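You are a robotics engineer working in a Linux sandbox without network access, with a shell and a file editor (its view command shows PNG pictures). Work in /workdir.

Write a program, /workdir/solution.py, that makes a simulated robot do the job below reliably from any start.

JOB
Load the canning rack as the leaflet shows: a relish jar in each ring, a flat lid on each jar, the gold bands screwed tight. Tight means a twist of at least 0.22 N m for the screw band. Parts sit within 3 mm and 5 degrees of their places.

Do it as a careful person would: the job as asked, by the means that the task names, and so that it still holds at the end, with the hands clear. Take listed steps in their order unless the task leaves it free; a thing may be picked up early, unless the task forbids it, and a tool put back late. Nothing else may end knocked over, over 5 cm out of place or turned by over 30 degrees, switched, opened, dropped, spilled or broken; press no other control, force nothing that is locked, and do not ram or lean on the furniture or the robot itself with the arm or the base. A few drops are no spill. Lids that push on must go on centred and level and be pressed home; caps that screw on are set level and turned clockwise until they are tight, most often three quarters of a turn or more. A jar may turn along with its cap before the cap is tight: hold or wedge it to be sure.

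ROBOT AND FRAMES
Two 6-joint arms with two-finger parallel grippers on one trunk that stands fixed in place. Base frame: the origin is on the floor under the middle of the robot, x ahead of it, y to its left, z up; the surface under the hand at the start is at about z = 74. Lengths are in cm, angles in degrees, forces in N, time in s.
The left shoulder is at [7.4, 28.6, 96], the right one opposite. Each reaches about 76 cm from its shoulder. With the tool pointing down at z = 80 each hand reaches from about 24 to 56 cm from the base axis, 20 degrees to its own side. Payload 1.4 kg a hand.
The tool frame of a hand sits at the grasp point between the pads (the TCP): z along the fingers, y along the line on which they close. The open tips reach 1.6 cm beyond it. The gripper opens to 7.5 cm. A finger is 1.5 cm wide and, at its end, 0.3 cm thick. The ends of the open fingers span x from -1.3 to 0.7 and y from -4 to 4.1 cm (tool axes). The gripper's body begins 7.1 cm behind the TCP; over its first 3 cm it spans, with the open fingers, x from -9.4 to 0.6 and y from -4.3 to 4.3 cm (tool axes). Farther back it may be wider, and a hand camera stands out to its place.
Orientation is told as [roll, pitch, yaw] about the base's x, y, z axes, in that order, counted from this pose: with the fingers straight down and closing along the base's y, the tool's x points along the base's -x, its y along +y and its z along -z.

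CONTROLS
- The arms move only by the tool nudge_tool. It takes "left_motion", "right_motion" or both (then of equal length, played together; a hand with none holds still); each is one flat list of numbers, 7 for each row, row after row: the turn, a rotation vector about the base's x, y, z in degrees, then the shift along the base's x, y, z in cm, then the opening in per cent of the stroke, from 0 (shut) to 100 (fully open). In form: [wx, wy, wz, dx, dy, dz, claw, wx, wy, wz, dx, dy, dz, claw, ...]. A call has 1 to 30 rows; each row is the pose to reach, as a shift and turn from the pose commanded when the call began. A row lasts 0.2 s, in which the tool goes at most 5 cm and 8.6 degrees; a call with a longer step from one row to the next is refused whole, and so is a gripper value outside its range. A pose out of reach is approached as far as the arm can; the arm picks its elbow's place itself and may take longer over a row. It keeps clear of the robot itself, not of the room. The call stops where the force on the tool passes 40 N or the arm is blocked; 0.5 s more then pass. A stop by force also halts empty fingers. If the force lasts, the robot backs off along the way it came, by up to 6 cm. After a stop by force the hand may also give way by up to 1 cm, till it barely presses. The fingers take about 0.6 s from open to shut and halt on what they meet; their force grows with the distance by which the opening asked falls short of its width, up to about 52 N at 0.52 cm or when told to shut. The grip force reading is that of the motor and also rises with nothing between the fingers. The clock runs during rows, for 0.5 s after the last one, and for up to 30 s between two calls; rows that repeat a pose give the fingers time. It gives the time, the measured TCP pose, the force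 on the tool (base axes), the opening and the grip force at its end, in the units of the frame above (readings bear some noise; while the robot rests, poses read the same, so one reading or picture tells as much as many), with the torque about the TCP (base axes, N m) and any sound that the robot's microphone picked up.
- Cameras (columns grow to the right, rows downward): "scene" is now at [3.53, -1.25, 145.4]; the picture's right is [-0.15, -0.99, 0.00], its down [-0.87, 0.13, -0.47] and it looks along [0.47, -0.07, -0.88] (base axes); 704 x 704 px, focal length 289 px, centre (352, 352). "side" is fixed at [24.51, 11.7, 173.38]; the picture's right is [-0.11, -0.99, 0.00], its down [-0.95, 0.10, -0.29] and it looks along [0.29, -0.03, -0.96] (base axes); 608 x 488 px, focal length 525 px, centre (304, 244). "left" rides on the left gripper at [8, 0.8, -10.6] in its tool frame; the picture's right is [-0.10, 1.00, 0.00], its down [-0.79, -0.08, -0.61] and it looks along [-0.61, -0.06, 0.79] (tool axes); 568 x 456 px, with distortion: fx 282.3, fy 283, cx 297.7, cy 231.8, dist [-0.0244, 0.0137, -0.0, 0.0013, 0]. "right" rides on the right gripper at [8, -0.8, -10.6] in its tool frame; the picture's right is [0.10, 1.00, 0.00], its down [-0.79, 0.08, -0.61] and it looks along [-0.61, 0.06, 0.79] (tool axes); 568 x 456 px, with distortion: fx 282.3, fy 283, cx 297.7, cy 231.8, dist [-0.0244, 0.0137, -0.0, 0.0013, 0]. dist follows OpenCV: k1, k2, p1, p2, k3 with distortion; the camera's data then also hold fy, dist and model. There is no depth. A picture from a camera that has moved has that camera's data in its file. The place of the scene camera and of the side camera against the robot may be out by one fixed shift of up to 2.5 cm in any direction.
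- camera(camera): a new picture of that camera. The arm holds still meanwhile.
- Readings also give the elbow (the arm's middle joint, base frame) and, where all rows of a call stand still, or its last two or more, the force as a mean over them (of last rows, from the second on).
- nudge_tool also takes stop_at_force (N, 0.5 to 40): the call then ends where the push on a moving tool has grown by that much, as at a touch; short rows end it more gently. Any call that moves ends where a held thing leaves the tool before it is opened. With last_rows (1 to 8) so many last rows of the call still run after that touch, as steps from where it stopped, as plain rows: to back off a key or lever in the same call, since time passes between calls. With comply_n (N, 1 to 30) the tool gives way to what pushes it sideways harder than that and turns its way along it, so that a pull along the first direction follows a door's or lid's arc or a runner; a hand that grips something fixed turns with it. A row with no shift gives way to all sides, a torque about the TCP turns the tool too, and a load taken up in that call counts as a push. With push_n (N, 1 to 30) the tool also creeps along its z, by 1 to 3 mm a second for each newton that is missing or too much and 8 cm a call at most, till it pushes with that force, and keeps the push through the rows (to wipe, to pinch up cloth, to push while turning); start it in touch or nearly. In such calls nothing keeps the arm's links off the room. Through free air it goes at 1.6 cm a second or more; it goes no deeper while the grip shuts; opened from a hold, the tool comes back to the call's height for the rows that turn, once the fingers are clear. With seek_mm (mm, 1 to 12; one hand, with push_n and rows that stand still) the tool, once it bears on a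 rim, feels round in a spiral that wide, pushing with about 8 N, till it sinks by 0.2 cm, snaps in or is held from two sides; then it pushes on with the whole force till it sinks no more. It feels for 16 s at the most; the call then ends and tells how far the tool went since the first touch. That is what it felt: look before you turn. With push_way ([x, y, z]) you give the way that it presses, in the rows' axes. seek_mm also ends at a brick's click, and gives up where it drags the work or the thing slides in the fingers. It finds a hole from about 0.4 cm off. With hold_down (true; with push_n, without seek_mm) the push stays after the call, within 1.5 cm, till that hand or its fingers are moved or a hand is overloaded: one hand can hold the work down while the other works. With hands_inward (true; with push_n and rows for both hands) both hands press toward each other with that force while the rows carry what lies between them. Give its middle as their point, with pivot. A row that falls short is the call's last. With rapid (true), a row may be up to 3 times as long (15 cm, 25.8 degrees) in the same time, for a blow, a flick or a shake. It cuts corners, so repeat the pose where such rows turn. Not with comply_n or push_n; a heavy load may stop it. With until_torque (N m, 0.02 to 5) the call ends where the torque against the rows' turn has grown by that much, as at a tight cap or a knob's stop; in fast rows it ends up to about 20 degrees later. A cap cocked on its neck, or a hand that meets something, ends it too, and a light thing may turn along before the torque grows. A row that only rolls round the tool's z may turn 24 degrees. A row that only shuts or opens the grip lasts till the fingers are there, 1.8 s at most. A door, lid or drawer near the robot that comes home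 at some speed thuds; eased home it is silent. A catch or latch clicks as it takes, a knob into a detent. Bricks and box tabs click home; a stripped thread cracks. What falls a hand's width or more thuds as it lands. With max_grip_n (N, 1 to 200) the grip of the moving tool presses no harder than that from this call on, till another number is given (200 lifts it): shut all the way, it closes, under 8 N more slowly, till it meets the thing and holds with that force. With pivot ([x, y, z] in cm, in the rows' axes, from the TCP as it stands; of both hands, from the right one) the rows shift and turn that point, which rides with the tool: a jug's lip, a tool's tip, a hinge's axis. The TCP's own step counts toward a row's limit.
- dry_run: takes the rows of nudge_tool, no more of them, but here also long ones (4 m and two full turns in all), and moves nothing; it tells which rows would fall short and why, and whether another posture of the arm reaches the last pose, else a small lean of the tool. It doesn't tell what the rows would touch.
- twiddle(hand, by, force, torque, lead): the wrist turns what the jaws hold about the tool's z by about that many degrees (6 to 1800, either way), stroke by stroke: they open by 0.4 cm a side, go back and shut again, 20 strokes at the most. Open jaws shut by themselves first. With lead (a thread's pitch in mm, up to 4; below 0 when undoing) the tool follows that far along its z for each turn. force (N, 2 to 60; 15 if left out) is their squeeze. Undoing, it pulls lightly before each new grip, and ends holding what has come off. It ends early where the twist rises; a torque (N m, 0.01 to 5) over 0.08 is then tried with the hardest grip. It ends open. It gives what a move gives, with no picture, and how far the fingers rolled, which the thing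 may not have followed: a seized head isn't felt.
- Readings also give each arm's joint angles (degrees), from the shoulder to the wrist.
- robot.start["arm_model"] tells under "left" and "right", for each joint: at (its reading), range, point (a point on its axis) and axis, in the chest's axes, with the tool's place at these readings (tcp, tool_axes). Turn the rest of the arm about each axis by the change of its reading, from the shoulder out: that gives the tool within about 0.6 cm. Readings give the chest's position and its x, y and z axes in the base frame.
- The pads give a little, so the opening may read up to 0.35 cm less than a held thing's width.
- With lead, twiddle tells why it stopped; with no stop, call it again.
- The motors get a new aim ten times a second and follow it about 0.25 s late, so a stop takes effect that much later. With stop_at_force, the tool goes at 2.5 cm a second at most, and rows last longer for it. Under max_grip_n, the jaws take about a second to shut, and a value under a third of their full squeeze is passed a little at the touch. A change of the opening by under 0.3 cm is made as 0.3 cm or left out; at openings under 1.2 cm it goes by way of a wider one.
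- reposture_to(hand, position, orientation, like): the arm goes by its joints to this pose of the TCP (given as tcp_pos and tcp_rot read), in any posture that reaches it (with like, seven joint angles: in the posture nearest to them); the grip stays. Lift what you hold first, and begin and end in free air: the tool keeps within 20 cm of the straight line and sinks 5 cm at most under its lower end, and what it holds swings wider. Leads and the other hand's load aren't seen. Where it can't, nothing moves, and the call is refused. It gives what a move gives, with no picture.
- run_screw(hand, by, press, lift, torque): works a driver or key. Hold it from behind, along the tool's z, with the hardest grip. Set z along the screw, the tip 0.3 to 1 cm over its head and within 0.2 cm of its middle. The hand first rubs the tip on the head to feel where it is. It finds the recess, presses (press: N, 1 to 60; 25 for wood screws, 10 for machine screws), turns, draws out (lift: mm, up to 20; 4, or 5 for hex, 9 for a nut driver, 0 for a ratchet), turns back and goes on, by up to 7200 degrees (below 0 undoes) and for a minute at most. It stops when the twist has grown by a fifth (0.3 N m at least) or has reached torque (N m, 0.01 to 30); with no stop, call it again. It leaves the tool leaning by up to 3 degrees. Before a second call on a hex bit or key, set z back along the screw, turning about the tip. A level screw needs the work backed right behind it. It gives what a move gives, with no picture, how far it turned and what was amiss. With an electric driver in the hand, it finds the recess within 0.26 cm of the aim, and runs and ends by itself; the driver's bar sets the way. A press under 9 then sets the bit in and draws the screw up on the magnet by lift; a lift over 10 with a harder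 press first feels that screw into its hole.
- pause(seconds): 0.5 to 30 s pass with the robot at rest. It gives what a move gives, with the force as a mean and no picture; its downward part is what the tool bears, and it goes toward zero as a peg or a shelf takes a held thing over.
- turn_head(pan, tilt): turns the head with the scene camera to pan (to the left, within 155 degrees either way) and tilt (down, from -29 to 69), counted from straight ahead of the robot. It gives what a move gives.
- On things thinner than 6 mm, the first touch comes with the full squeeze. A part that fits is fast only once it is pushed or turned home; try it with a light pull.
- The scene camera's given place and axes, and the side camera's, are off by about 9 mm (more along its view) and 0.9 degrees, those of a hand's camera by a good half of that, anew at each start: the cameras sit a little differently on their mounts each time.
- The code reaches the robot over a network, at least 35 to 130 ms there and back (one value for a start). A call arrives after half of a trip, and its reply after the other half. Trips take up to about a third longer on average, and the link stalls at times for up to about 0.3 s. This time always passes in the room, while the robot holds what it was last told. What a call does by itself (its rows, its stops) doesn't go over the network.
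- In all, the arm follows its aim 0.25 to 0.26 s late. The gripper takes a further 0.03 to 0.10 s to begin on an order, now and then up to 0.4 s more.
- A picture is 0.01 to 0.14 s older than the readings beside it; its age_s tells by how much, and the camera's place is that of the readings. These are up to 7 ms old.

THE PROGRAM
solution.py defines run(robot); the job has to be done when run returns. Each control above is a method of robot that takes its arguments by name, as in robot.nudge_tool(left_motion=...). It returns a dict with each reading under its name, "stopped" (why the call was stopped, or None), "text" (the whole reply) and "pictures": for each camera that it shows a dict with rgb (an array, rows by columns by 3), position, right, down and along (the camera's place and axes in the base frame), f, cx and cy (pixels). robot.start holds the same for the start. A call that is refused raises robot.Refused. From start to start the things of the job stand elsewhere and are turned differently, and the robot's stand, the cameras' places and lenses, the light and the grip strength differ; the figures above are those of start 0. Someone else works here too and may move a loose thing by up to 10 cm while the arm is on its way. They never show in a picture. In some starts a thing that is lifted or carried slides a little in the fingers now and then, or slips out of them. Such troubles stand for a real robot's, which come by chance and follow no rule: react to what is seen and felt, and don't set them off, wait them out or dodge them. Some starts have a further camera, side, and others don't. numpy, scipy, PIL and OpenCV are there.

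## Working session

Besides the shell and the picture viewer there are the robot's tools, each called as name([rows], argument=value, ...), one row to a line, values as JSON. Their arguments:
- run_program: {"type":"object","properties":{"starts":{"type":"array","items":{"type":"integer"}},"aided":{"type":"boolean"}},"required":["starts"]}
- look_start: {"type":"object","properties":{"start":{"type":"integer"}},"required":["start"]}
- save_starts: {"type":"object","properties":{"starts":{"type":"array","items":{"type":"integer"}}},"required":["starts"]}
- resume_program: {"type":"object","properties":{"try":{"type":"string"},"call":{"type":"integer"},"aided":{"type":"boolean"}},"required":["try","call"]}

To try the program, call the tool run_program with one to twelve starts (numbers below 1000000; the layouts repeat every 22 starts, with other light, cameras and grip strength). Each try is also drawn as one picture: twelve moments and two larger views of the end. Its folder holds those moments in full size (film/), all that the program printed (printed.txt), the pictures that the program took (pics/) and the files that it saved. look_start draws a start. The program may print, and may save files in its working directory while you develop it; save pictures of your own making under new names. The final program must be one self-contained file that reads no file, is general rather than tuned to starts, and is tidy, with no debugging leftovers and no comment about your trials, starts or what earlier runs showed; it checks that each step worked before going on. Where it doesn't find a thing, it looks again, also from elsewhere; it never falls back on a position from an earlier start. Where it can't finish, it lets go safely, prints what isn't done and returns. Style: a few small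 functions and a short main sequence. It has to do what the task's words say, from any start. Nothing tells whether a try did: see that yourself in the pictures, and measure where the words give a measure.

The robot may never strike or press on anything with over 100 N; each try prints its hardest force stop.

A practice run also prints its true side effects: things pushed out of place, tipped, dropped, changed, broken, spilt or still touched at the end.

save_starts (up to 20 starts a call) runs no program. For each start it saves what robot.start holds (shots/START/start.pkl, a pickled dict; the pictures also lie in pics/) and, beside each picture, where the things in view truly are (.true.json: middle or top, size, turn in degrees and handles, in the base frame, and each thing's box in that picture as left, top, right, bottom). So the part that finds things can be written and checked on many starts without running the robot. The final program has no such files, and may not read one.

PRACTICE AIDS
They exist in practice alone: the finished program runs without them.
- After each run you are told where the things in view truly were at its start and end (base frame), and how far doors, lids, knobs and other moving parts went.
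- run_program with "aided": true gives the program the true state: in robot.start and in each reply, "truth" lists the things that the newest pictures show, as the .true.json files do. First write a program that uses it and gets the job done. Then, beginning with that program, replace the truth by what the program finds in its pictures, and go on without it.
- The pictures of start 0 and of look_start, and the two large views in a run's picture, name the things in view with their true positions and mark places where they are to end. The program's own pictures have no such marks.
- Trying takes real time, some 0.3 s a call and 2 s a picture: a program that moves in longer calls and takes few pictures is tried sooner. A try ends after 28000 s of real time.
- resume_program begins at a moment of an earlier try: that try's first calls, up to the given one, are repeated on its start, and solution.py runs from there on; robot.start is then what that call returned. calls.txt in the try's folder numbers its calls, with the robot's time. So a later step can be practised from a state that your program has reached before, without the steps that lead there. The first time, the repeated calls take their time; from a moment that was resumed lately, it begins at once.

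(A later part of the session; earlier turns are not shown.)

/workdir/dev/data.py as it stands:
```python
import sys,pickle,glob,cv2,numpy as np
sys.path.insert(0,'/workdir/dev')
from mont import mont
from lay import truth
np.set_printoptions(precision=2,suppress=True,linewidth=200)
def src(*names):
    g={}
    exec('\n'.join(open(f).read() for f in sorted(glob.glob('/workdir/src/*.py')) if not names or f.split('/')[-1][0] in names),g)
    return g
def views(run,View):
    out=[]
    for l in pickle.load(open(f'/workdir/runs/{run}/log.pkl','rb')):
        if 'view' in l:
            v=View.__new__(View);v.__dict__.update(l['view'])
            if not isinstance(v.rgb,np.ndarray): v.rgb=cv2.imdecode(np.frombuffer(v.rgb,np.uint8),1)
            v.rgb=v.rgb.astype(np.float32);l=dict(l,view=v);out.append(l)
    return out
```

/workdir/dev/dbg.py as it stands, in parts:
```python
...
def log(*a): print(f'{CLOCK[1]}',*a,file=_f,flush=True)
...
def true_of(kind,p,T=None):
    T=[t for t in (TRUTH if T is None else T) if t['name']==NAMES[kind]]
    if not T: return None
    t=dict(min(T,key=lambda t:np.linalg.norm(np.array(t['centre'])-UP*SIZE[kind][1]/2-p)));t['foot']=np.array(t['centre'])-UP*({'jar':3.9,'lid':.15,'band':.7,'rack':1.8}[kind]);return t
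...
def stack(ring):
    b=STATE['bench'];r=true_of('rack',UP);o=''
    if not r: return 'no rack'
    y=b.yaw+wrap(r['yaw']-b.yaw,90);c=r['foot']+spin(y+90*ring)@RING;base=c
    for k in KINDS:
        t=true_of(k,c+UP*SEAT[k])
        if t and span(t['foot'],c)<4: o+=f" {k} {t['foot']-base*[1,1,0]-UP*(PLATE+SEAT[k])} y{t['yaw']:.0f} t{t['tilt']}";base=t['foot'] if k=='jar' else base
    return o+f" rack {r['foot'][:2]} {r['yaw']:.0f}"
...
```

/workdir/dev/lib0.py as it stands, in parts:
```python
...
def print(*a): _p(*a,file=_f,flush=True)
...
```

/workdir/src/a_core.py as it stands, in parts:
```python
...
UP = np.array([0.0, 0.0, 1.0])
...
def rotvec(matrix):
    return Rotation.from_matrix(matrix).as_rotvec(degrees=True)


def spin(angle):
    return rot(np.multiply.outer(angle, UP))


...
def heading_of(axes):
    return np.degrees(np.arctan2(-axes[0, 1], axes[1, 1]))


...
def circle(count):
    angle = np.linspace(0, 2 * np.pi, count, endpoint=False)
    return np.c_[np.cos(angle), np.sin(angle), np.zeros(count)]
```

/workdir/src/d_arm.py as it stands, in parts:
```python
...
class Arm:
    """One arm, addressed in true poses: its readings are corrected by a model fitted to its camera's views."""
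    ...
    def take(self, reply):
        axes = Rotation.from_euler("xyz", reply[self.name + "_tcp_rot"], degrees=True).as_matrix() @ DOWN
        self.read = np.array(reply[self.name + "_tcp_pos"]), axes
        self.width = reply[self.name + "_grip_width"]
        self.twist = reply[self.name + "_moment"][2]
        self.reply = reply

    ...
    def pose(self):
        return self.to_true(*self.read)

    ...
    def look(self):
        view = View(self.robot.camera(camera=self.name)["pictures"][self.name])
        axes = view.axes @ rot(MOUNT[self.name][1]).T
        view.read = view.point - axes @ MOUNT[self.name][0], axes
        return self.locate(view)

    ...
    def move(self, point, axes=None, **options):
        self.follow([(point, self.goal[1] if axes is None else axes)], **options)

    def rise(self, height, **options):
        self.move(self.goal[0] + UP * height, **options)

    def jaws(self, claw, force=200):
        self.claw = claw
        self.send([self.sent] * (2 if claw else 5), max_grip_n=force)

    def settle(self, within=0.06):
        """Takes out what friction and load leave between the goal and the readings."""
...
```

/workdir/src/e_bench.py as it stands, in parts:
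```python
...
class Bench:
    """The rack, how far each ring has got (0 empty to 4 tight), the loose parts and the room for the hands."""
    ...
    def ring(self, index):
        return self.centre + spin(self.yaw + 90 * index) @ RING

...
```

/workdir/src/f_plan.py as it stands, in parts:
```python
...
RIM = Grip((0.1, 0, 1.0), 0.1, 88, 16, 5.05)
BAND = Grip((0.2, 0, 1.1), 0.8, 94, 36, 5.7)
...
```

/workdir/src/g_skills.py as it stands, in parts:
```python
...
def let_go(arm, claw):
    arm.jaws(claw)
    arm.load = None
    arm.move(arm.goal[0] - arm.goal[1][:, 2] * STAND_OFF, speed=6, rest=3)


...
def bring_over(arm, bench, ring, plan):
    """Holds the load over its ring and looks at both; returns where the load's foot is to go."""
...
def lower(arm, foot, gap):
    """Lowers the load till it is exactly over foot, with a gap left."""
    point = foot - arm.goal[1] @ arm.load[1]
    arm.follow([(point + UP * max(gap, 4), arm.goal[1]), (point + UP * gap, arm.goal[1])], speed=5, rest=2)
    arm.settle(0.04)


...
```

```bash
cd /workdir; cat dev/resume.py; cat dev/ov.py; cat dev/build.sh; ls runs/026_start7/film; grep -n "SLIDE" -A6 runs/026_start0/out.txt | cut -c1-200 | head -20
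```

```text
import sys,pickle,base64,zlib,subprocess
run,call=sys.argv[1],int(sys.argv[2]);S=pickle.load(open(f'/workdir/runs/{run}/states.pkl','rb'));print(list(S))
open('/tmp/res.py','w').write(f"""
import base64,zlib
def prepare(head,arms):
    head.error,A,B=pickle.loads(zlib.decompress(base64.b64decode({base64.b64encode(zlib.compress(S[call]))!r})))
    for a,d in zip(arms,A): a.__dict__.update(d)
    b=Bench.__new__(Bench);b.__dict__.update(B);CLOCK[1]={call};STATE.update(bench=b,head=head,arms=arms);return b
"""+''.join(open(f).read() for f in sys.argv[3:]))
subprocess.run('sh /workdir/dev/build.sh /tmp/res.py',shell=True)
from data import *
globals().update(src())
def draw(v,kind,b,half=80,k=2.4,txt='',dots=True):
    u=v.project(b+UP*(4 if kind=='jar' else .5)).astype(int);im=cv2.copyMakeBorder(v.rgb[...,::-1],half,half,half,half,0)[max(u[1],0):u[1]+2*half,max(u[0],0):u[0]+2*half]
    im=cv2.resize(np.clip(im*1.2,0,255).astype(np.uint8),None,fx=k,fy=k,interpolation=cv2.INTER_CUBIC)
    for st in OUTLINES[kind]*dots:
        for p in (astride(v,st,b[None],0)[0][0]-u+half+.5)*k: cv2.circle(im,tuple(p.astype(int)),1,(255,255,0),-1)
    cv2.putText(im,txt,(3,14),0,.5,(0,255,255),1)
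    return im
if __name__=='__main__':
    ims=[];full=False
    for a in sys.argv[1:]:
        if a=='full': full=True
        elif '_' in a: L=views(a,View)
        else:
            l=L[int(a)];v=l['view']
            if full or not l['fits']:
                im=np.clip(v.rgb[...,::-1]*1.1,0,255).astype(np.uint8);im=cv2.resize(im,None,fx=.8*568/im.shape[1],fy=.8*568/im.shape[1],interpolation=cv2.INTER_AREA);cv2.putText(im,f"{a} {l['tag']}",(3,14),0,.5,(0,255,255),1);ims.append(im)
            else:
                for f in l['fits']: ims.append(draw(v,f[0],f[4],txt=f"{a} {l['tag']} {f[5]:.2f}"))
    mont(ims,'/workdir/view/a.png',4)
cd /workdir && cat src/*.py dev/dbg.py "$@" > solution.py && python3 -m py_compile solution.py && wc -l solution.py
00_0s.png
01_32s.png
02_74s.png
03_121s.png
04_177s.png
05_277s.png
06_381s.png
07_589s.png
08_700s.png
09_828s.png
10_1024s.png
11_1086s.png
64:174 SLIDE r p33 h400 c-56.8 180 [57.7  -0.38 74.88] 40 -> [48.   -1.   74.88] 25
65-178    sight#29 True err [-0.   -0.69  0.03] -1.7
66-182    shut w4.66 trim[ 0.07  0.11 -0.17]
67-189    sight#30 True err [ 0.07 -0.61 -0.06] -1.7
68-190 STEP [1, 1, 1, 1]
69-190 NEXT lid [ 35.53 -12.75  76.21] r p35 h30 c5.1 ring 3
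70-193  note#31  l(29,-6)0.4 l(35,-12)0.5 b(47,-19)1.0 [0, 4, 4]
```

```bash
cd /workdir; grep -l "push_n" runs/*/solution.py dev/e*.py; echo; grep -l "seek_mm" runs/*/solution.py dev/e*.py; echo; grep -l "twiddle" runs/*/solution.py dev/e*.py; wc -l dev/e*.py; for f in dev/e7.py dev/e8.py; do echo "== $f"; cut -c1-200 $f | head -50; done
```

```text
   14 dev/e1.py
   50 dev/e10.py
   36 dev/e11.py
   21 dev/e12.py
   26 dev/e2.py
   22 dev/e3.py
   16 dev/e4.py
   42 dev/e5.py
   21 dev/e6.py
   24 dev/e7.py
   36 dev/e8.py
   12 dev/e9.py
    9 dev/ed.py
  329 total
== dev/e7.py
def truth_of(a,name,p,tag=''):
    r=a.robot.camera(camera=a.name);t=nearest(r,name,p)
    v=View(r['pictures'][a.name]);axes=v.axes@rot(MOUNT[a.name][1]).T;v.read=v.point-axes@MOUNT[a.name][0],axes
    keep(a.locate(v),tag,truth=r['truth'])
    j=nearest(r,'relish jar',p);k=nearest(r,'canning rack',p)
    log('   ',tag,name,t['centre'],t['yaw'],t['tilt'],'| jar',j['centre'],j['yaw'],j['tilt'],'| rack',k['centre'],k['yaw'])
    return np.array(t['centre']),np.array(j['centre'])
def run(robot):
    try:
        a=Arm(robot,'left');a.error,a.mount,a.sent,a.goal,j=pickle.load(open('/workdir/runs/009_start1/st.pkl','rb'));a.claw=0
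        a.move(a.goal[0]+UP*1.0,rest=1);state(a,'relax')
        for stroke in range(3):
            a.move(claw=100,rest=2);c,j=truth_of(a,'screw band',j,'open')
            g,G=a.goal;R=aim(az_of(a,j)+70,15);g=c+UP*.1-R@[0,0,1.]
            a.move(g+UP*.2,spin(80)@G);a.move(g,R,rest=1);a.settle();state(a,'back')
            a.move(claw=0,rest=4,max_grip_n=200);state(a,'shut');truth_of(a,'screw band',j,'shut')
            a.move(a.goal[0]-UP*1.0,rest=1);state(a,'press')
            for k in range(8):
                g,G=a.goal;Z=spin(-20)
                a.move(j+Z@(g-j),Z@G,rest=1,max_grip_n=200);state(a,'turn');truth_of(a,'screw band',j,'turn')
            if stroke<2:a.move(a.goal[0]+UP*1.0,rest=1);state(a,'relax')
        pickle.dump((a.error,a.mount,a.sent,a.goal,j),open('st.pkl','wb'))
    finally: dump()
def az_of(a,p): return np.degrees(np.arctan2(p[1]-30*a.side,p[0]-6))
== dev/e8.py
def truth_of(a,name,p,tag=''):
    r=a.robot.camera(camera=a.name);t=nearest(r,name,p)
    v=View(r['pictures'][a.name]);axes=v.axes@rot(MOUNT[a.name][1]).T;v.read=v.point-axes@MOUNT[a.name][0],axes
    keep(a.locate(v),tag,truth=r['truth'])
    j=nearest(r,'relish jar',p);k=nearest(r,'canning rack',p)
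    log('   ',tag,name,t['centre'],t['yaw'],t['tilt'],'| jar',j['centre'],j['yaw'],j['tilt'],'| rack',k['centre'],k['yaw'])
    return np.array(t['centre']),np.array(j['centre'])
def jac(side,q):
    p,R=forward(side,q);P,A=forward(side,q+np.eye(6)*.01)
    return np.c_[(P-p)/100/np.radians(.01),rotvec(A@R[0].T)/.01].T
K=np.array([80,80,80,10,10,10.])
def loaded(a,p,R,F):
    p,R=a.to_read(p,R);q,_=inverse(a.side,p,R)
    P,A=forward(a.side,q+np.degrees(jac(a.side,q).T@np.r_[0,0,-F,0,0,0]/K))
    return P[0],A[0]
def raw(a,tag):
    q0,_=inverse(a.side,*a.sent);q,_=inverse(a.side,*a.read)
    log('      dq',q-q0,'tau',jac(a.side,q).T@np.r_[a.force,a.moment],'grip',a.reply['left_grasp_force'])
    LOG.append(dict(tag=tag,sent=a.sent,reply={k:v for k,v in a.reply.items() if k not in('truth','pictures')}))
def run(robot):
    try:
        a=Arm(robot,'left');a.error,a.mount,a.sent,a.goal,j=pickle.load(open('/workdir/runs/010_start1/st.pkl','rb'));a.claw=0
        a.move(a.goal[0]+UP*1.0,rest=1);state(a,'relax')
        a.move(claw=100,rest=2);c,j=truth_of(a,'screw band',j,'open')
        g,G=a.goal;R=aim(az_of(a,j)+70,15);g=c+UP*.1-R@[0,0,1.]
        a.move(g+UP*.2,spin(80)@G);a.move(g,R,rest=1);a.settle();state(a,'back');raw(a,'back')
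        a.move(claw=0,rest=4,max_grip_n=200);state(a,'shut');truth_of(a,'screw band',j,'shut')
        F0=0
        for F in (0,5,10,15,20,25,30):
            a.send([loaded(a,*a.goal,f) for f in np.linspace(F0,F,4)[1:]]+[loaded(a,*a.goal,F)]*3);F0=F;state(a,f'press {F}');raw(a,'press')
            g,G=a.goal;P=[(j+spin(-t)@(g-j),spin(-t)@G) for t in (4,8,12,16,20,20,20,20)];a.goal=P[-1]
            a.send([loaded(a,*x,F) for x in P]);state(a,f'turn {F}');raw(a,'turn');truth_of(a,'screw band',j,'turn')
        a.send([loaded(a,*a.goal,f) for f in np.linspace(F0,0,8)[1:]]);state(a,'relax');truth_of(a,'screw band',j,'relax')
        pickle.dump((a.error,a.mount,a.sent,a.goal,j),open('st.pkl','wb'))
    finally: dump()
def az_of(a,p): return np.degrees(np.arctan2(p[1]-30*a.side,p[0]-6))
```

```bash
cd /workdir; for r in 011 012 013 014 015; do echo "== $r"; grep -v "dq " runs/${r}_start1/out.txt | cut -c1-230 | head -26; done
```

```text
== 011
relax t=257.0 l p[33.29  8.32 83.31] e[-0.17 -0.08  0.04] r[-0.1 -0.5  0.1] f[-1.4  1.1 -0.1] m[-0.03  0.04  0.01] w5.7 
    open screw band [33.3, 8.2, 82.2] 58.0 0 | jar [33.3, 8.2, 78.7] -88.0 0 | rack [38.5, 12.9, 76.6] -92.0
back t=268.1 l p[33.1   8.06 83.24] e[ 0.02 -0.01 -0.02] r[-0.   0.3  0.1] f[ 0.  -0.9 -0.8] m[0.01 0.03 0.  ] w7.49 
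shut t=269.7 l p[33.07  8.07 83.21] e[-0.01  0.   -0.05] r[-0.   0.3 -0. ] f[-0.8  0.3 -0.2] m[ 0.05  0.02 -0.02] w5.7 
    shut screw band [33.2, 8.3, 82.2] 58.0 0 | jar [33.3, 8.2, 78.7] -88.0 0 | rack [38.5, 12.9, 76.6] -92.0
press 0 t=271.7 l p[33.07  8.07 83.21] e[-0.01  0.   -0.05] r[-0.   0.3 -0. ] f[ 0.5 -1.   0.2] m[0.04 0.04 0.02] w5.7 
turn 0 t=273.9 l p[33.01  8.1  83.2 ] e[-0.04 -0.05 -0.06] r[0.1 0.2 0.2] f[ 2.8 -1.3  0.1] m[0.05 0.01 0.03] w5.7 
    turn screw band [33.2, 8.2, 82.2] 38.0 0 | jar [33.3, 8.2, 78.7] -108.0 0 | rack [38.5, 12.9, 76.6] -92.0
press 5 t=276.0 l p[33.01  8.16 83.2 ] e[-0.04  0.01 -0.06] r[0.1 0.2 0.3] f[0.2 0.2 4.7] m[0.09 0.04 0.02] w5.7 
turn 5 t=278.3 l p[32.98  8.24 83.18] e[-0.06 -0.   -0.09] r[0.4 0.2 0.5] f[ 0.3 -1.   3.5] m[0.12 0.04 0.05] w5.7 
    turn screw band [33.3, 8.3, 82.2] 19.0 0 | jar [33.3, 8.2, 78.7] -128.0 0 | rack [38.5, 12.9, 76.6] -92.0
press 10 t=280.3 l p[33.    8.29 83.15] e[-0.05  0.05 -0.12] r[0.4 0.2 0.3] f[-0.1 -1.2  9. ] m[0.19 0.03 0.03] w5.7 
turn 10 t=282.6 l p[33.07  8.35 83.13] e[-0.01  0.02 -0.13] r[ 0.6 -0.   0.5] f[ 1.  -1.3  8.9] m[ 0.   -0.01  0.04] w5.7 
    turn screw band [33.3, 8.2, 82.2] -2.0 0 | jar [33.3, 8.2, 78.7] -148.0 0 | rack [38.5, 12.9, 76.6] -92.0
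press 15 t=284.7 l p[33.08  8.43 83.09] e[ 0.    0.11 -0.18] r[ 0.5 -0.2  0.4] f[-2.6  1.8 14.6] m[ 0.07 -0.13  0.08] w5.7 
turn 15 t=287.0 l p[33.19  8.32 83.09] e[ 0.07 -0.07 -0.18] r[ 0.3 -0.3  0.8] f[-0.4 -0.3 13.7] m[ 0.02 -0.11  0.09] w5.7 
    turn screw band [33.4, 8.1, 82.2] -21.0 0 | jar [33.4, 8.1, 78.7] -167.0 0 | rack [38.5, 12.9, 76.6] -92.0
press 20 t=289.0 l p[33.22  8.37 83.07] e[ 0.09 -0.02 -0.2 ] r[ 0.4 -0.3  0.5] f[-0.4 -1.  19.2] m[-0.02 -0.1   0.12] w5.7 
turn 20 t=291.4 l p[33.36  8.25 83.09] e[ 0.15 -0.19 -0.17] r[ 0.1 -0.4  0.9] f[-1.6  0.4 17.4] m[-0.25 -0.14  0.12] w5.7 
    turn screw band [33.5, 8.0, 82.2] -41.0 0 | jar [33.5, 8.0, 78.7] 174.0 0 | rack [38.5, 12.9, 76.6] -92.0
press 25 t=293.4 l p[33.33  8.3  83.05] e[ 0.12 -0.14 -0.21] r[ 0.2 -0.5  0.7] f[-0.4 -0.4 23.6] m[-0.2   0.05  0.05] w5.7 
turn 25 t=295.7 l p[33.43  8.28 83.07] e[ 0.14 -0.18 -0.2 ] r[-0.1 -0.5  1.1] f[-1.3  1.  22.8] m[-0.23 -0.01  0.15] w5.7 
    turn screw band [33.6, 8.0, 82.2] -60.0 0 | jar [33.6, 8.0, 78.7] 155.0 0 | rack [38.5, 12.9, 76.6] -92.0
press 30 t=297.7 l p[33.18  8.51 82.63] e[-0.11  0.05 -0.64] r[0.5 0.1 0.9] f[ 0.5 -0.2 26.4] m[-0.16  0.1   0.04] w5.7 
turn 30 t=300.0 l p[33.25  8.48 82.61] e[-0.13  0.03 -0.66] r[0.4 0.2 1.3] f[-0.9 -0.2 27.7] m[-0.12  0.1   0.1 ] w5.7 
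    turn screw band [33.6, 8.0, 82.2] -80.0 0 | jar [33.6, 8.0, 78.7] 136.0 0 | rack [38.5, 12.9, 76.6] -92.0
== 012
30 30 30 left hand would fall short: row 1, 2 (row 1: the arm would meet the other arm; short by 2.9 cm and 1.0 degrees; another posture of the arm reaches the last pose)
right hand would fall short: row 1, 2 (row 1: the arm would meet the other arm; short by 2.4 cm and 1.0 degrees; another posture of the arm reaches the last pose)
30 40 40 left hand would fall short: row 2 (row 2: the arm would meet the other arm; short by 8.0 cm and 0.0 degrees; another posture of the arm reaches the last pose)
right hand would fall short: row 2 (row 2: the arm would meet the other arm; short by 5.5 cm and 0.0 degrees; another posture of the arm reaches the last pose)
30 50 50 left hand would fall short: row 2 (row 2: the arm would meet the other arm; short by 2.0 cm and 0.0 degrees; another posture of the arm reaches the last pose)
right hand would fall short: row 2 (row 2: the arm would meet the other arm; short by 0.8 cm and 0.0 degrees; another posture of the arm reaches the last pose)
30 60 60 every row is in reach
30 30 60 every row is in reach
30 15 70 every row is in reach
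45 30 30 left hand would fall short: row 1, 2 (row 1: the arm would meet the other arm; short by 1.0 cm and 0.0 degrees; another posture of the arm reaches the last pose)
right hand would fall short: row 2 (row 2: the arm would meet the other arm; short by 7.1 cm and 0.0 degrees; another posture of the arm reaches the last pose)
45 40 40 left hand would fall short: row 2 (row 2: the arm would meet the other arm; short by 1.1 cm and 0.0 degrees; another posture of the arm reaches the last pose)
right hand would fall short: row 2 (row 2: the arm would meet the other arm; short by 3.3 cm and 0.0 degrees; another posture of the arm reaches the last pose)
45 50 50 every row is in reach
45 60 60 every row is in reach
45 30 60 every row is in reach
45 15 70 every row is in reach
60 30 30 left hand would fall short: row 2 (row 2: the arm would meet the other arm; short by 5.1 cm and 0.0 degrees; another posture of the arm reaches the last pose)
right hand would fall short: row 2 (row 2: the arm would meet the other arm; short by 5.1 cm and 0.0 degrees; another posture of the arm reaches the last pose)
60 40 40 right hand would fall short: row 2 (row 2: the arm would meet the other arm; short by 1.9 cm and 0.0 degrees; another posture of the arm reaches the last pose)
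60 50 50 every row is in reach
60 60 60 every row is in reach
60 30 60 every row is in reach
60 15 70 every row is in reach
75 30 30 left hand would fall short: row 2 (row 2: the arm would meet the other arm; short by 4.0 cm and 0.0 degrees; another posture of the arm reaches the last pose)
right hand would fall short: row 2 (row 2: the arm would meet the other arm; short by 3.1 cm and 0.0 degrees; another posture of the arm reaches the last pose)
== 013
(array([-29.74,  -3.39, 121.74, -28.35, -60.26,   0.  ]), np.float64(21.25825915068185))
 t=12.2 l p[ 34.13  -2.53 111.8 ] e[0.13 0.1  0.2 ] r[ 0.1 -0.1  0.6] f[1.1 0.  1.6] m[ 0.   -0.02  0.05] w7.49 
 t=14.4 l p[ 32.97  -2.57 111.86] e[0.11 0.06 0.11] r[ 0.1 -0.2  0.2] f[-0.5  0.   0.8] m[0.04 0.02 0.03] w7.49 
 t=16.4 l p[ 31.86  -2.57 112.21] e[0.06 0.06 0.02] r[ 0.1 -0.1  0.1] f[-1.   0.4 -0.8] m[ 0.01 -0.02  0.02] w7.49 
 t=18.3 l p[ 30.95  -2.59 112.88] e[ 0.06  0.04 -0.01] r[ 0.1 -0.2  0.1] f[ 1.  -0.3  0.7] m[ 0.01 -0.04  0.02] w7.49 
 t=20.4 l p[ 30.23  -2.6  113.8 ] e[0.04 0.03 0.  ] r[ 0.2 -0.2  0.1] f[0.7 0.  0. ] m[ 0.   -0.02  0.01] w7.49 
 t=22.4 l p[ 29.76  -2.64 114.87] e[ 0.01 -0.01  0.01] r[ 0.2 -0.1  0.1] f[-1.8  1.6 -0.7] m[-0.01 -0.02 -0.01] w7.49 
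 t=24.4 l p[ 29.65  -2.61 115.99] e[ 0.05  0.02 -0.01] r[ 0.2 -0.4  0.1] f[-0.1 -0.7  0.8] m[ 0.01 -0.02 -0.02] w7.49 
 t=26.4 l p[ 29.79  -2.64 117.12] e[ 0.04 -0.01 -0.02] r[ 0.2 -0.2  0. ] f[0.1 0.  0.1] m[-0.01 -0.01  0.02] w7.49 
 t=31.9 l p[ 35.2   -2.6  111.73] e[ 0.06  0.03 -0.02] r[0.3 0.7 0. ] f[ 1.6 -0.4  0.3] m[ 0.    0.05 -0.01] w7.49 
 t=33.9 l p[ 36.24  -2.59 112.06] e[ 0.04  0.04 -0.13] r[ 0.1  0.5 -0.1] f[ 0.   0.8 -0.2] m[0.01 0.01 0.01] w7.49 
 t=36.0 l p[ 37.14  -2.6  112.79] e[ 0.03  0.03 -0.1 ] r[ 0.1  0.2 -0.1] f[-0.3 -0.3  0. ] m[0.   0.   0.04] w7.49 
 t=37.9 l p[ 37.83  -2.59 113.71] e[ 0.02  0.04 -0.09] r[-0.   0.4 -0. ] f[-0.3  0.1 -1.3] m[ 0.   -0.01  0.01] w7.49 
 t=39.9 l p[ 38.29  -2.61 114.8 ] e[ 0.04  0.02 -0.06] r[ 0.   0.2 -0. ] f[ 0.5 -0.5 -0.2] m[-0.01  0.03 -0.02] w7.49 
 t=41.9 l p[ 38.45  -2.6  115.95] e[ 0.05  0.03 -0.05] r[ 0.   0.2 -0. ] f[ 0.7  0.8 -0.4] m[-0.02  0.06  0.01] w7.49 
 t=44.1 l p[ 38.31  -2.63 117.09] e[ 0.06 -0.   -0.05] r[-0.   0.4  0.1] f[-0.2  0.1  0.6] m[0.05 0.03 0.  ] w7.49 
NoneType: None
== 014
seen True
seen True
seen True
seen False
seen True
left [-0.65 -0.99  0.9  -3.54  1.36 -0.82  0.3  -1.25  1.46  0.23 -0.03 -1.09 -0.12  0.12  0.03  0.02  0.19] res 0.5555870778055871 [  7.82   0.11 -10.24]
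left [-0.65 -0.97  0.86 -3.52  1.37 -0.76  0.29 -1.19  1.4   0.23 -0.03 -1.11 -0.12  0.1   0.04  0.02  0.26] res 0.5534214956211165 [  7.81   0.14 -10.25]
seen True
seen True
seen True
seen True
seen True
right [-0.4   0.9   0.04  4.75  0.38  0.77 -0.96  0.95 -0.08 -0.61 -0.5   1.93  0.07 -0.02 -0.06 -0.1   0.41] res 0.631066846839929 [  8.23  -1.34 -11.14]
right [-0.39  0.82  0.16  4.71  0.39  0.9  -1.02  0.75  0.05 -0.63 -0.49  1.97  0.1   0.01 -0.05 -0.12  0.55] res 0.6522045809863652 [  8.27  -1.3  -11.13]
    b near screw band [54.9, -6.8, 74.7] 86.0 0 | jar [33.4, 8.1, 78.7] 135.0 0 | rack [38.5, 12.9, 76.6] -92.0
at t=357.0 r p[33.44  6.83 79.57] e[-0.01 -0.05  0.03] r[-0.   0.1 -0.1] f[ 0.9 -0.6  3.5] m[-0.01  0.01  0.08] w6.91 
    b at screw band [54.9, -6.8, 74.7] 86.0 0 | jar [33.4, 8.1, 78.7] 135.0 0 | rack [38.5, 12.9, 76.6] -92.0
shut t=359.6 r p[33.5   6.86 79.64] e[ 0.05 -0.02  0.11] r[ 0.2 -0.  -0.2] f[ 0.3 -1.1  1.1] m[-0.02  0.02 -0.05] w5.86 
    b shut screw band [54.9, -6.8, 74.7] 86.0 0 | jar [33.6, 8.1, 78.7] 135.0 0 | rack [38.5, 12.9, 76.6] -92.0
    a near screw band [54.9, -6.8, 74.7] 86.0 0 | jar [33.6, 8.1, 78.7] 135.0 0 | rack [38.5, 12.9, 76.6] -92.0
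at t=373.1 l p[33.16  9.21 82.86] e[-0.16  0.2  -0.21] r[0.1 0.7 0. ] f[-1.2  7.   6.2] m[-0.02  0.16 -0.21] w6.91 
    a at screw band [54.9, -6.8, 74.7] 86.0 0 | jar [33.6, 8.0, 78.7] 135.0 0 | rack [38.5, 12.9, 76.6] -92.0
shut t=375.4 l p[33.25  9.31 82.79] e[-0.07  0.3  -0.28] r[0.6 0.4 0.4] f[ 1.7  1.2 -0.4] m[-0.1   0.17 -0.07] w5.7 
    a shut screw band [54.9, -6.8, 74.7] 86.0 0 | jar [33.5, 8.0, 78.7] 136.0 0 | rack [38.5, 12.8, 76.6] -92.0
turn t=377.2 l p[33.33  9.34 82.82] e[-0.04  0.32 -0.25] r[1.2 0.5 2.3] f[-1.3  0.  -0.3] m[-0.05  0.21  0.21] w5.7 
hold t=377.2 r p[33.43  6.85 79.63] e[-0.02 -0.03  0.09] r[0.3 0.2 0.2] f[-0.3 -0.8  0.2] m[-0.01 -0.2  -0.1 ] w5.86 
== 015
    up screw band [33.6, 8.2, 82.2] -104.0 0 | jar [33.6, 8.2, 78.7] 118.0 0 | rack [38.5, 12.8, 76.6] -92.0
shut t=412.9 l p[33.31  8.48 79.73] e[-0.09 -0.06 -0.04] r[ 0.   0.1 -0.1] f[-0.7  1.2  0.3] m[-0.14 -0.02 -0.04] w5.82 
    shut screw band [33.5, 8.2, 82.2] -104.0 0 | jar [33.5, 8.2, 78.7] 119.0 0 | rack [38.5, 12.8, 76.6] -92.0
round t=414.3 l p[33.44  8.56 79.73] e[-0.42  0.02 -0.04] r[ 0.3  0.3 -0.1] f[-1.6  0.7 -0.2] m[-0.06 -0.04  0.02] w5.82 
    round screw band [33.6, 8.2, 82.2] -104.0 0 | jar [33.6, 8.2, 78.7] 118.0 0 | rack [38.5, 12.8, 76.6] -92.0
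round t=415.8 l p[33.47  8.61 79.72] e[-0.25 -0.25 -0.05] r[ 0.3  0.3 -0.3] f[1.1 0.1 0.1] m[-0.03  0.    0.  ] w5.82 
    round screw band [33.6, 8.2, 82.2] -105.0 0 | jar [33.6, 8.2, 78.7] 118.0 0 | rack [38.5, 12.8, 76.6] -92.0
round t=417.2 l p[33.38  8.66 79.71] e[-0.03 -0.33 -0.06] r[ 0.1 -0.  -0.2] f[ 1.3  0.3 -0.6] m[-0.06  0.03 -0.02] w5.82 
    round screw band [33.5, 8.2, 82.2] -104.0 0 | jar [33.5, 8.3, 78.7] 118.0 0 | rack [38.5, 12.8, 76.6] -92.0
round t=418.6 l p[33.12  8.65 79.73] e[ 0.04 -0.21 -0.04] r[ 0.   0.1 -0.2] f[ 2.8 -0.6  0.4] m[-0.06  0.05 -0.04] w5.82 
    round screw band [33.3, 8.3, 82.2] -104.0 0 | jar [33.3, 8.3, 78.7] 119.0 0 | rack [38.5, 12.8, 76.6] -92.0
round t=420.0 l p[33.05  8.55 79.73] e[ 0.1   0.01 -0.04] r[ 0.2 -0.   0.1] f[ 1.7 -0.5  0.4] m[-0.04  0.03 -0.05] w5.82 
    round screw band [33.3, 8.3, 82.2] -104.0 0 | jar [33.3, 8.3, 78.7] 119.0 0 | rack [38.5, 12.8, 76.6] -92.0
round t=421.4 l p[33.01  8.41 79.75] e[-0.08  0.19 -0.02] r[ 0.4 -0.1 -0. ] f[0.  1.5 0.6] m[-0.1  -0.03 -0.04] w5.82 
    round screw band [33.3, 8.1, 82.2] -104.0 0 | jar [33.3, 8.2, 78.7] 119.0 0 | rack [38.5, 12.8, 76.6] -92.0
round t=422.8 l p[33.11  8.36 79.75] e[-0.29  0.27 -0.02] r[ 0.6  0.4 -0.1] f[-1.5  0.9 -0.3] m[-0.03 -0.01  0.  ] w5.82 
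    round screw band [33.4, 8.1, 82.2] -104.0 1 | jar [33.3, 8.1, 78.7] 119.0 1 | rack [38.5, 12.8, 76.6] -92.0
round t=424.2 l p[33.3   8.37 79.76] e[-0.42  0.15 -0.01] r[0.6 0.4 0. ] f[-1.6  0.4  0. ] m[-0.02 -0.02  0.  ] w5.82 
    round screw band [33.5, 8.0, 82.2] -104.0 1 | jar [33.4, 8.0, 78.7] 119.0 1 | rack [38.5, 12.8, 76.6] -92.0
pull t=426.1 l p[32.24  8.18 79.81] e[1.04 0.14 0.04] r[ 0.6 -2.1  0.5] f[ 4.4 -0.8 -0.2] m[0.   0.03 0.02] w5.82 
    pull screw band [32.5, 7.9, 82.3] -103.0 3 | jar [32.6, 7.9, 78.8] 119.0 3 | rack [37.9, 12.7, 76.6] -93.0
pull t=428.1 l p[29.72  7.7  79.79] e[0.71 0.16 0.02] r[ 0.9 -1.4  0.2] f[4.4 0.  0. ] m[ 0.03  0.08 -0.03] w5.82 
    pull screw band [30.0, 7.4, 82.3] -104.0 2 | jar [30.1, 7.4, 78.8] 119.0 2 | rack [35.6, 11.8, 76.6] -96.0
pull t=430.1 l p[27.5   7.21 79.78] e[0.7  0.17 0.01] r[ 0.8 -1.4  0.3] f[3.5 0.3 0. ] m[-0.01  0.06 -0.03] w5.82 
    pull screw band [27.7, 6.9, 82.3] -104.0 2 | jar [27.8, 6.9, 78.8] 119.0 2 | rack [33.6, 11.1, 76.6] -98.0
pull t=432.1 l p[25.39  6.79 79.81] e[0.79 0.25 0.04] r[ 0.9 -1.9  0.6] f[ 3.4  0.9 -0.4] m[0.02 0.02 0.  ] w5.82 
```

View /workdir/start0/pics/000_scene.png

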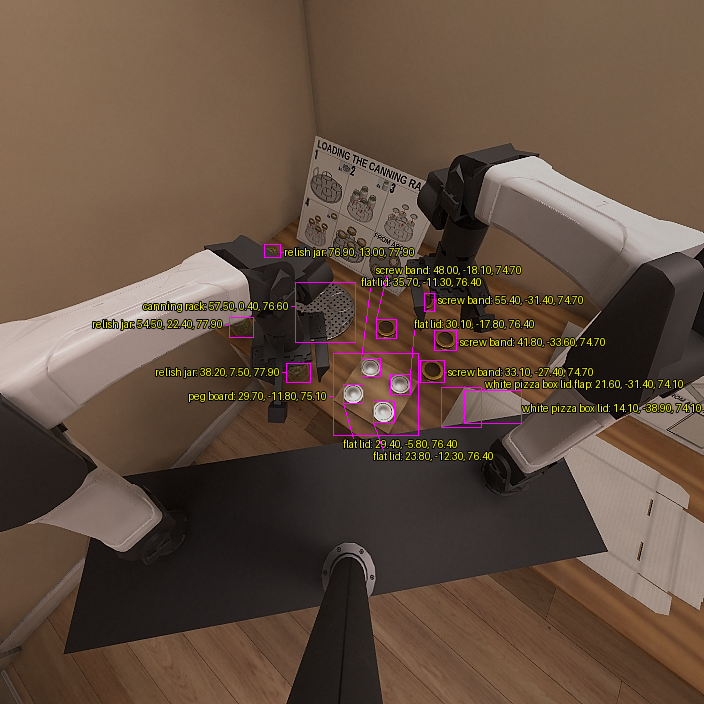

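View /workdir/runs/026_start7/film.png

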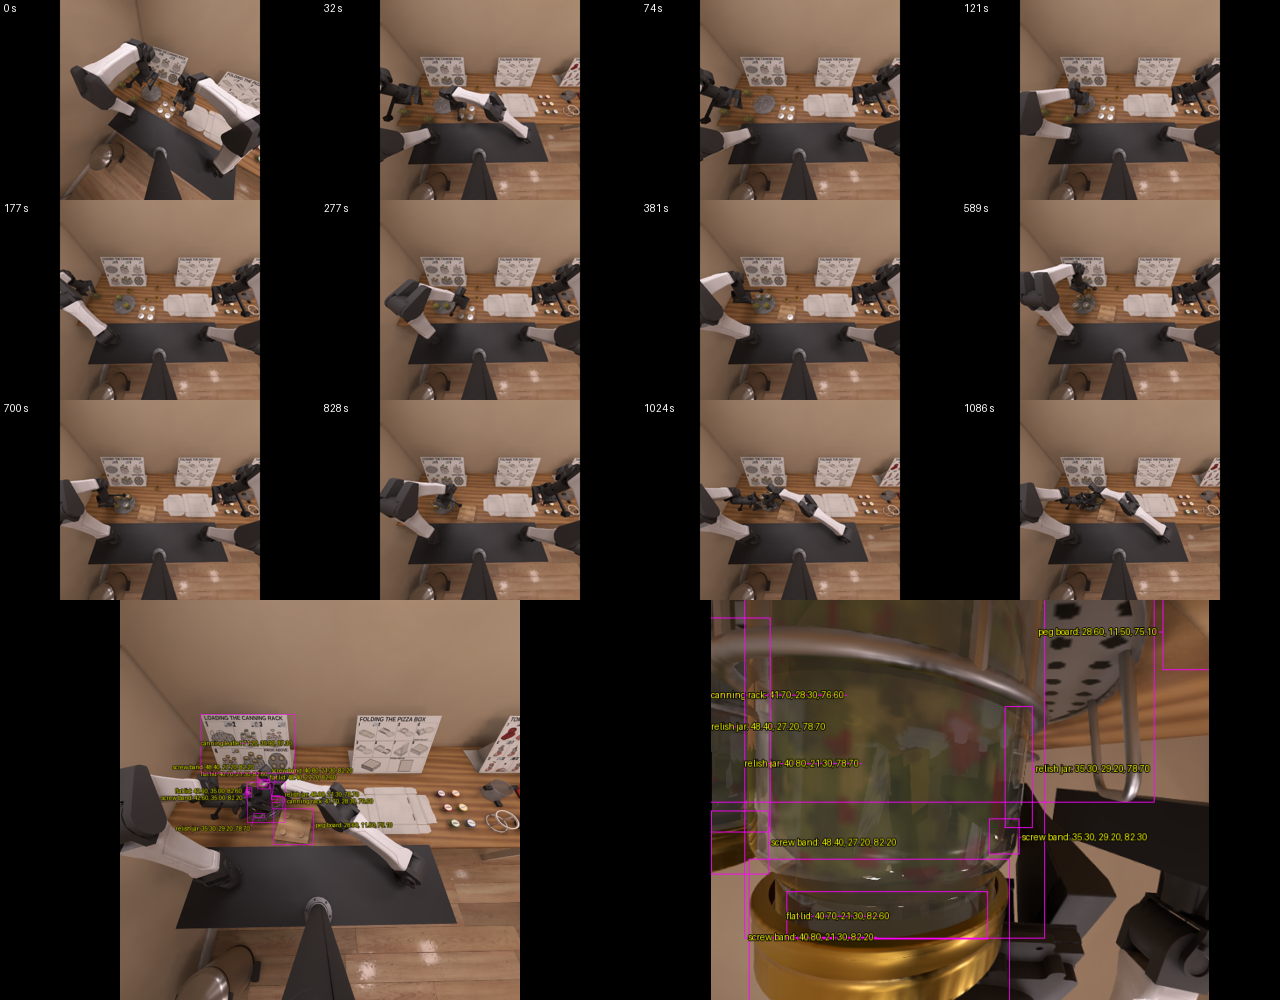

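```bash
cd /workdir; for r in runs/02[3-6]*; do grep -v "leant on" $r/out.txt | grep -A3 " low .*band" | grep -E " low | swing" | sed -E 's/ y-?[0-9]+//g; s/rack.*//; s/miss (\[[^]]*\]) \[[^]]*\] tw[-0-9.]+/\1/' | cut -c1-150 | sed "s/^/${r:5} /"; done | head -60
```

```text
026_start0 333    low  jar [0.23 0.13 0.  ] t0 lid [ 0.1  0.  -0. ] t0 band [0.  0.4 1.4] t0 
026_start0 335    swing 100 [ 0.57 -0.28  0.78]  jar [0.23 0.13 0.  ] t0 lid [ 0.1 -0.1 -0. ] t0 band [ 0.7 -0.3  1.2] t0 
026_start0 343    swing 100 [-0.01 -0.33 -0.16]  jar [0.13 0.23 0.  ] t0 lid [ 0.   0.1 -0. ] t0 band [ 0.1 -0.5  0.6] t28 
026_start0 406    low  jar [0.03 0.23 0.  ] t0 lid [ 0.1  0.  -0. ] t0 band [ 0.5 -0.5  0.5] t31 
026_start0 408    swing 115 [ 0.82 -0.16  1.49]  jar [0.23 0.13 0.  ] t0 lid [ 0.1  0.  -0. ] t0 band [-0.5 -0.3  0.6] t28 
026_start0 471    low  jar [ 0.27 -0.07  0.  ] t0 lid [ 0.1 -0.5  0.1] t5 band [-0.1  0.1  1.6] t0 
026_start0 473    swing 95 [ 0.71 -0.33  0.9 ]  jar [ 0.27 -0.07  0.  ] t0 lid [ 0.4 -0.7  0.2] t0 band [ 0.9 -0.5  1.5] t0 
026_start0 483    swing 95 [-0.07 -0.16 -0.18]  jar [0.27 0.03 0.  ] t0 lid [ 0.1 -0.1 -0. ] t1 band [ 0.6 -0.7  0.6] t36 
026_start0 541    low  jar [ 0.17 -0.03  0.  ] t0 lid [ 0.1  0.  -0. ] t0 band [-0.3  0.4  1.5] t0 
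026_start0 543    swing 155 [ 0.57 -0.34  0.71]  jar [ 0.17 -0.03  0.  ] t0 lid [ 0.  0. -0.] t1 band [ 0.7 -0.3  1.3] t1 
026_start7 278    low  jar [ 0.22 -0.18  0.  ] t0 lid [ 0.  0. -0.] t0 band [0.  0.2 1.6] t0 
026_start7 280    swing 165 [ 0.14  0.19 -0.1 ]  jar [0.22 0.12 0.  ] t1 lid [ 0.1 -0.1 -0. ] t1 band [ 0.  -0.1  0.4] t1 
026_start7 288    swing 165 [ 0.04  0.05 -0.18]  jar [ 0.22 -0.08  0.  ] t0 lid [ 0.  0. -0.] t0 band [0.  0.  0.2] t0 
026_start7 327    low  jar [ 0.32 -0.12  0.  ] t0 lid [ 0.  0. -0.] t0 band [0.1 0.2 1.9] t0 
026_start7 329    swing 165 [ 0.    0.27 -0.14]  jar [0.22 0.08 0.  ] t0 lid [ 0.1  0.  -0. ] t0 band [0.1 0.  0.4] t1 
026_start7 337    swing 165 [-0.05 -0.03 -0.2 ]  jar [ 0.22 -0.02  0.  ] t0 lid [ 0.1  0.  -0. ] t0 band [0.1 0.  0.2] t0 
026_start7 377    low  jar [ 0.18 -0.18  0.  ] t0 lid [-0.6 -0.1  0.1] t6 band [-0.7  0.   1.7] t0 
026_start7 379    swing 180 [ 0.42  0.03 -0.15]  jar [-0.02 -0.28  0.1 ] t1 lid [-0.1 -0.1 -0. ] t1 band [-0.1  0.   0.4] t1 
026_start7 385    swing 180 [ 0.4  -0.03 -0.13]  jar [-0.02 -0.28  0.1 ] t1 lid [-0.1 -0.1 -0. ] t1 band [0.  0.  0.2] t1 
026_start7 428    low  jar [ 0.18 -0.12  0.  ] t0 lid [ 0.  0. -0.] t0 band [-0.1  0.1  1.9] t0 
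026_start7 430    swing 165 [ 0.12 -0.06 -0.14]  jar [ 0.28 -0.02  0.  ] t0 lid [ 0.  0. -0.] t0 band [0.  0.  0.5] t0 
026_start7 436    swing 165 [ 0.05 -0.08 -0.08]  jar [ 0.18 -0.12  0.  ] t0 lid [ 0.1  0.  -0. ] t0 band [0.  0.  0.3] t0 
026_start9 288    low  jar [0.28 0.02 0.  ] t0 lid [ 0.1  0.  -0. ] t0 band [-0.2  0.3  1.4] t0 
026_start9 290    swing 135 [ 0.32 -0.53  0.59]  jar [0.28 0.02 0.  ] t0 lid [-0.1 -0.1 -0. ] t0 band [ 0.4 -0.7  1.2] t1 
026_start9 300    swing 135 [-0.08 -0.17 -0.23]  jar [0.08 0.02 0.  ] t0 lid [ 0.  0. -0.] t0 band [0.  0.  0.5] t0 
026_start9 353    low  jar [0.08 0.28 0.  ] t0 lid [ 0.5 -0.5  0.1] t5 band [0.2 0.1 1.6] t0 
026_start9 355    swing 110 [ 0.9  -0.14  1.83]  jar [0.08 0.28 0.  ] t0 lid [ 0.4 -1.3  0.2] t1 band [ 0.9 -1.1  1.5] t1 
026_start9 387    low  jar [0.18 0.18 0.  ] t0 band [-0.3  0.2  1.8] t0 
026_start9 389    swing 110 [-0.05 -0.02  0.15]  jar [-0.22 -0.02  0.  ] t0 band [0.  0.  0.5] t0 
026_start9 399    swing 110 [ 0.08 -0.4  -0.48]  jar [-0.12 -0.12  0.  ] t0 band [0.  0.  0.4] t0 grep: runs/023_start1/out.txt: No such file or directory
grep: runs/025_start17/out.txt: No such file or directory
grep: runs/025_start6/out.txt: No such file or directory
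```

```bash
cd /workdir; for r in runs/026*; do grep -v "leant on" $r/out.txt | grep -E " low | SEATED|plan " | grep -v band | grep -B1 -E "lid" | sed -E 's/ y-?[0-9]+//g; s/rack.*//' | cut -c1-110 | grep -v "^--" | paste - - - | sed -E 's/ +/ /g' | sed "s/^/${r:9} /"; done | cut -c1-220| head -40; grep "leant on" runs/026_start9/out.txt | sed -n '1p;20p;100p;200p' | cut -c1-300;  for r in runs/02[3-6]*; do echo $r $(grep -c "leant on" $r/out.txt); done
```

```text
start0 193 plan r p35 h32 c5.2 -> r p35 h78 c5.7	210 low jar [0.33 0.03 0. ] t0 lid [0. 0.1 1.1] t1 	219 SEATED jar [0.23 0.13 0. ] t0 lid [ 0.1 0. -0. ] t0 
start0 223 plan l p25 h-64 c4.4 -> l p25 h11 c5.4	241 low jar [ 0.27 -0.07 0. ] t0 lid [0.3 0.1 0.9] t0 	250 SEATED jar [0.27 0.03 0. ] t0 lid [ 0.1 -0.5 0.1] t5 
start0 254 plan r p20 h46 c4.1 -> r p20 h101 c4.1	272 low jar [0.27 0.07 0. ] t0 lid [-0.1 0.2 1.1] t0 	281 SEATED jar [0.27 0.07 0. ] t0 lid [ 0. 0. -0.] t0 
start0 284 plan r p20 h85 c4.9 -> r p20 h104 c3.9	302 low jar [ 0.13 -0.13 0. ] t0 lid [-0.2 0.1 1.1] t1 	311 SEATED jar [ 0.13 -0.23 0. ] t0 lid [ 0. 0. -0.] t0 
start6 171 plan l p35 h-61 c5.1 -> l p35 h9 c6.2	191 low jar [0.04 0.06 0. ] t0 lid [0.4 0.1 1.1] t0 	202 SEATED jar [0.24 0.06 0. ] t0 lid [ 0. 0. -0.] t0 
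start6 206 plan r p20 h67 c4.4 -> r p20 h73 c4.9	224 low jar [ 0.16 -0.04 0. ] t0 lid [-0.1 0. 1.2] t0 	233 SEATED jar [ 0.06 -0.14 0. ] t0 lid [ 0. 0. -0.] t0 
start6 237 plan l p20 h-80 c4.8 -> l p20 h34 c4.0	255 low jar [-0.16 0.24 0. ] t0 lid [0.4 0.2 1.1] t0 	267 SEATED jar [0.04 0.24 0. ] t0 lid [ 0.2 -0.3 0.1] t4 
start7 137 plan l p20 h-28 c4.1 -> l p20 h82 c3.9	155 low jar [ 0.12 -0.18 0. ] t0 lid [-0.2 0.1 1. ] t1 	164 SEATED jar [ 0.22 -0.18 0. ] t0 lid [ 0. 0. -0.] t0 
start7 167 plan l p20 h-41 c4.1 -> l p20 h74 c3.9	185 low jar [ 0.32 -0.12 0. ] t0 lid [0. 0. 1.2] t1 	194 SEATED jar [ 0.32 -0.02 0. ] t0 lid [ 0. -0.1 -0. ] t0 
start7 197 plan l p20 h-64 c4.5 -> l p20 h107 c3.8	214 low jar [ 0.08 -0.08 0. ] t0 lid [-0.2 0. 1.1] t0 	223 SEATED jar [ 0.18 -0.18 0. ] t0 lid [-0.6 -0.2 0.1] t6 
start7 226 plan l p20 h-70 c4.4 -> l p20 h89 c3.8	244 low jar [ 0.18 -0.12 0. ] t0 lid [-0.1 0. 1.2] t1 	256 SEATED jar [ 0.18 -0.02 0. ] t0 lid [ 0. 0. -0.] t0 
start9 136 plan r p20 h22 c4.1 -> r p20 h81 c4.5	156 low jar [ 0.28 -0.08 0. ] t0 lid [-0.1 0.2 1.2] t1 	168 SEATED jar [0.28 0.02 0. ] t0 lid [ 0.1 0. -0. ] t0 
start9 172 plan l p20 h-63 c4.1 -> l p20 h47 c3.9	191 low jar [ 0.18 -0.12 0. ] t0 lid [0.3 0.1 1.3] t0 	202 SEATED jar [0.08 0.28 0. ] t0 lid [ 0.5 -0.5 0.1] t8 
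start9 206 plan r p20 h8 c4.0 -> r p20 h128 c3.9	226 low jar [ 0.22 -0.08 0. ] t0 lid [-0.3 0.3 1. ] t1 	235 SEATED jar [-0.28 -0.08 0. ] t0 lid [0.3 0.2 0.1] t3 
start9 238 plan r p20 h45 c4.4 -> r p20 h112 c4.1	256 low jar [ 0.02 -0.02 0. ] t0 lid [-0.1 0.2 0.9] t0 	267 SEATED jar [0.02 0.08 0. ] t0 lid [ 0. 0. -0.] t0 
135    !! None the left forearm leant on something, up to 5 N
214    !! None the left forearm leant on something, up to 5 N
303    !! None the left forearm leant on something, up to 5 N
410    !! None the left forearm leant on something, up to 6 N
runs/023_start1
runs/024_start13 0
runs/025_start17
runs/025_start6
runs/026_start0 0
runs/026_start1 0
runs/026_start6 0
runs/026_start7 0
runs/026_start9 231grep: runs/023_start1/out.txt: No such file or directory
grep: runs/025_start17/out.txt: No such file or directory
grep: runs/025_start6/out.txt: No such file or directory
```

```bash
cd /workdir; cat > dev/resume.py <<'E'
# usage: resume.py RUN:CALL [RUN:CALL ...] [extra.py ...]
import sys,pickle,base64,zlib,subprocess
S=[]
for a in sys.argv[1:]:
    if ':' in a:
        run,call=a.split(':');s=pickle.load(open(f'/workdir/runs/{run}/states.pkl','rb'));print(list(s));S.append((int(call),pickle.loads(s[int(call)])))
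open('/tmp/res.py','w').write(f"""
import base64,zlib
def prepare(head,arms):
    S=pickle.loads(zlib.decompress(base64.b64decode({base64.b64encode(zlib.compress(pickle.dumps(S)))!r})))
    call,(head.error,A,B)=min(S,key=lambda s:sum(np.linalg.norm(a.read[0]-d['read'][0]) for a,d in zip(arms,s[1][1])))
    for a,d in zip(arms,A): a.__dict__.update(d)
    b=Bench.__new__(Bench);b.__dict__.update(B);CLOCK[1]=call;STATE.update(bench=b,head=head,arms=arms,call=call)
    if 'experiment' in globals(): experiment(head,arms,b)
    return b
"""+''.join(open(f).read() for f in sys.argv[1:] if ':' not in f))
subprocess.run('sh /workdir/dev/build.sh /tmp/res.py',shell=True)
E
cat > dev/x1.py <<'E'
def peek(arm,tag,ring):
    v=arm.look();LOG[-1]['tag']=tag;LOG[-1]['ring']=ring;log(f'  {tag}#{v.index} z{arm.pose[0][2]:.2f} miss{arm.pose[0]-arm.goal[0]}',stack(ring));return v
def true_off(kind,ring):
    b=STATE['bench'];return (true_of(kind,b.ring(ring)+UP*8)['foot']-true_of('jar',b.ring(ring))['foot'])*[1,1,0]
def seat_lid(arm,bench,ring,plan):
    for h in (plan.heading-60,plan.heading-30,plan.heading):
        foot=bring_over(arm,bench,ring,plan._replace(heading=h))
        lower(arm,foot,1.2);peek(arm,'lidlow',ring)
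    arm.rise(-.6,speed=2,rest=2);arm.settle(.04);peek(arm,'lidlow2',ring)
    arm.rise(-.5,speed=2,rest=2);peek(arm,'liddown',ring)
    arm.jaws(RIM.claw);peek(arm,'lidopen',ring)
    let_go(arm,RIM.claw);peek(arm,'lidback',ring)
_seat_band=seat_band
def seat_band(arm,bench,ring,plan):
    for h in (plan.heading-60,plan.heading-30,plan.heading):
        foot=bring_over(arm,bench,ring,plan._replace(heading=h))
        lower(arm,foot,2.3);peek(arm,'bandlow',ring)
    for k,off in enumerate(circle(4)*.4):
        arm.move(arm.goal[0]-true_off('band',ring)+off,speed=2,rest=2);arm.settle(.04);top=arm.goal[0]
        arm.rise(-1.0,speed=2,rest=2);peek(arm,'banddown',ring)
        if (k+sum(bench.held))%2:
            r=arm.robot.nudge_tool(**{arm.name+'_motion':[0,0,0,0,0,0,0]*3},seek_mm=6,push_n=5,push_way=[0,0,-1]);arm.take(r);peek(arm,'seek',ring)
            arm.sent,arm.goal,arm.trim=arm.read,arm.pose,np.zeros(6);arm.rise(2,speed=3)
        else:
            c,A=arm.goal;t=np.linspace(0,1,80)
            arm.follow([(c+spin(1440*s)@[.8*s,0,0],A) for s in t]+[(c,A)],speed=1.5,press=4,rest=2);peek(arm,'spiral',ring)
        arm.move(top,speed=3,rest=2);arm.settle(.04);peek(arm,'bandlow',ring)
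    arm.move(arm.goal[0]-true_off('band',ring),speed=2,rest=2);arm.settle(.04)
    arm.rise(-1.0,speed=2,rest=2);arm.move(arm.goal[0],press=4,rest=3);peek(arm,'bandin',ring)
    let_go(arm,BAND.claw);peek(arm,'bandback',ring)
    if bench.held.count(3)==1: raise SystemError('done')
def experiment(head,arms,b):
    if STATE['call']!=457: return
    f=Arm.follow
    def follow(a,path,**k):
        if k.get('speed')==3 and len(path)>5:
            for i in range(0,len(path),2):
                f(a,path[i:i+2],**k);v=a.look();t=true_of('rack',UP)
                log('  slide',a.goal[0],round(heading_of(a.goal[1])),'miss',a.pose[0]-a.goal[0],rotvec(a.pose[1]@a.goal[1].T),'w',a.width,a.reply[a.name+'_wrist_force'],a.twist,t and (t['foot'],t['yaw'],t['tilt']))
        else: f(a,path,**k)
    Arm.follow=follow
    globals()['MAX_TROUBLE']=0
E
python3 dev/resume.py 026_start0:190 026_start7:457 dev/x1.py
```

```text
1441 solution.py
[28, 65, 90, 118, 137, 174, 190, 219, 250, 281, 311, 385, 449, 520, 553, 595]
[28, 60, 84, 110, 134, 164, 194, 223, 256, 305, 355, 405, 457, 471, 484, 499, 535]
```

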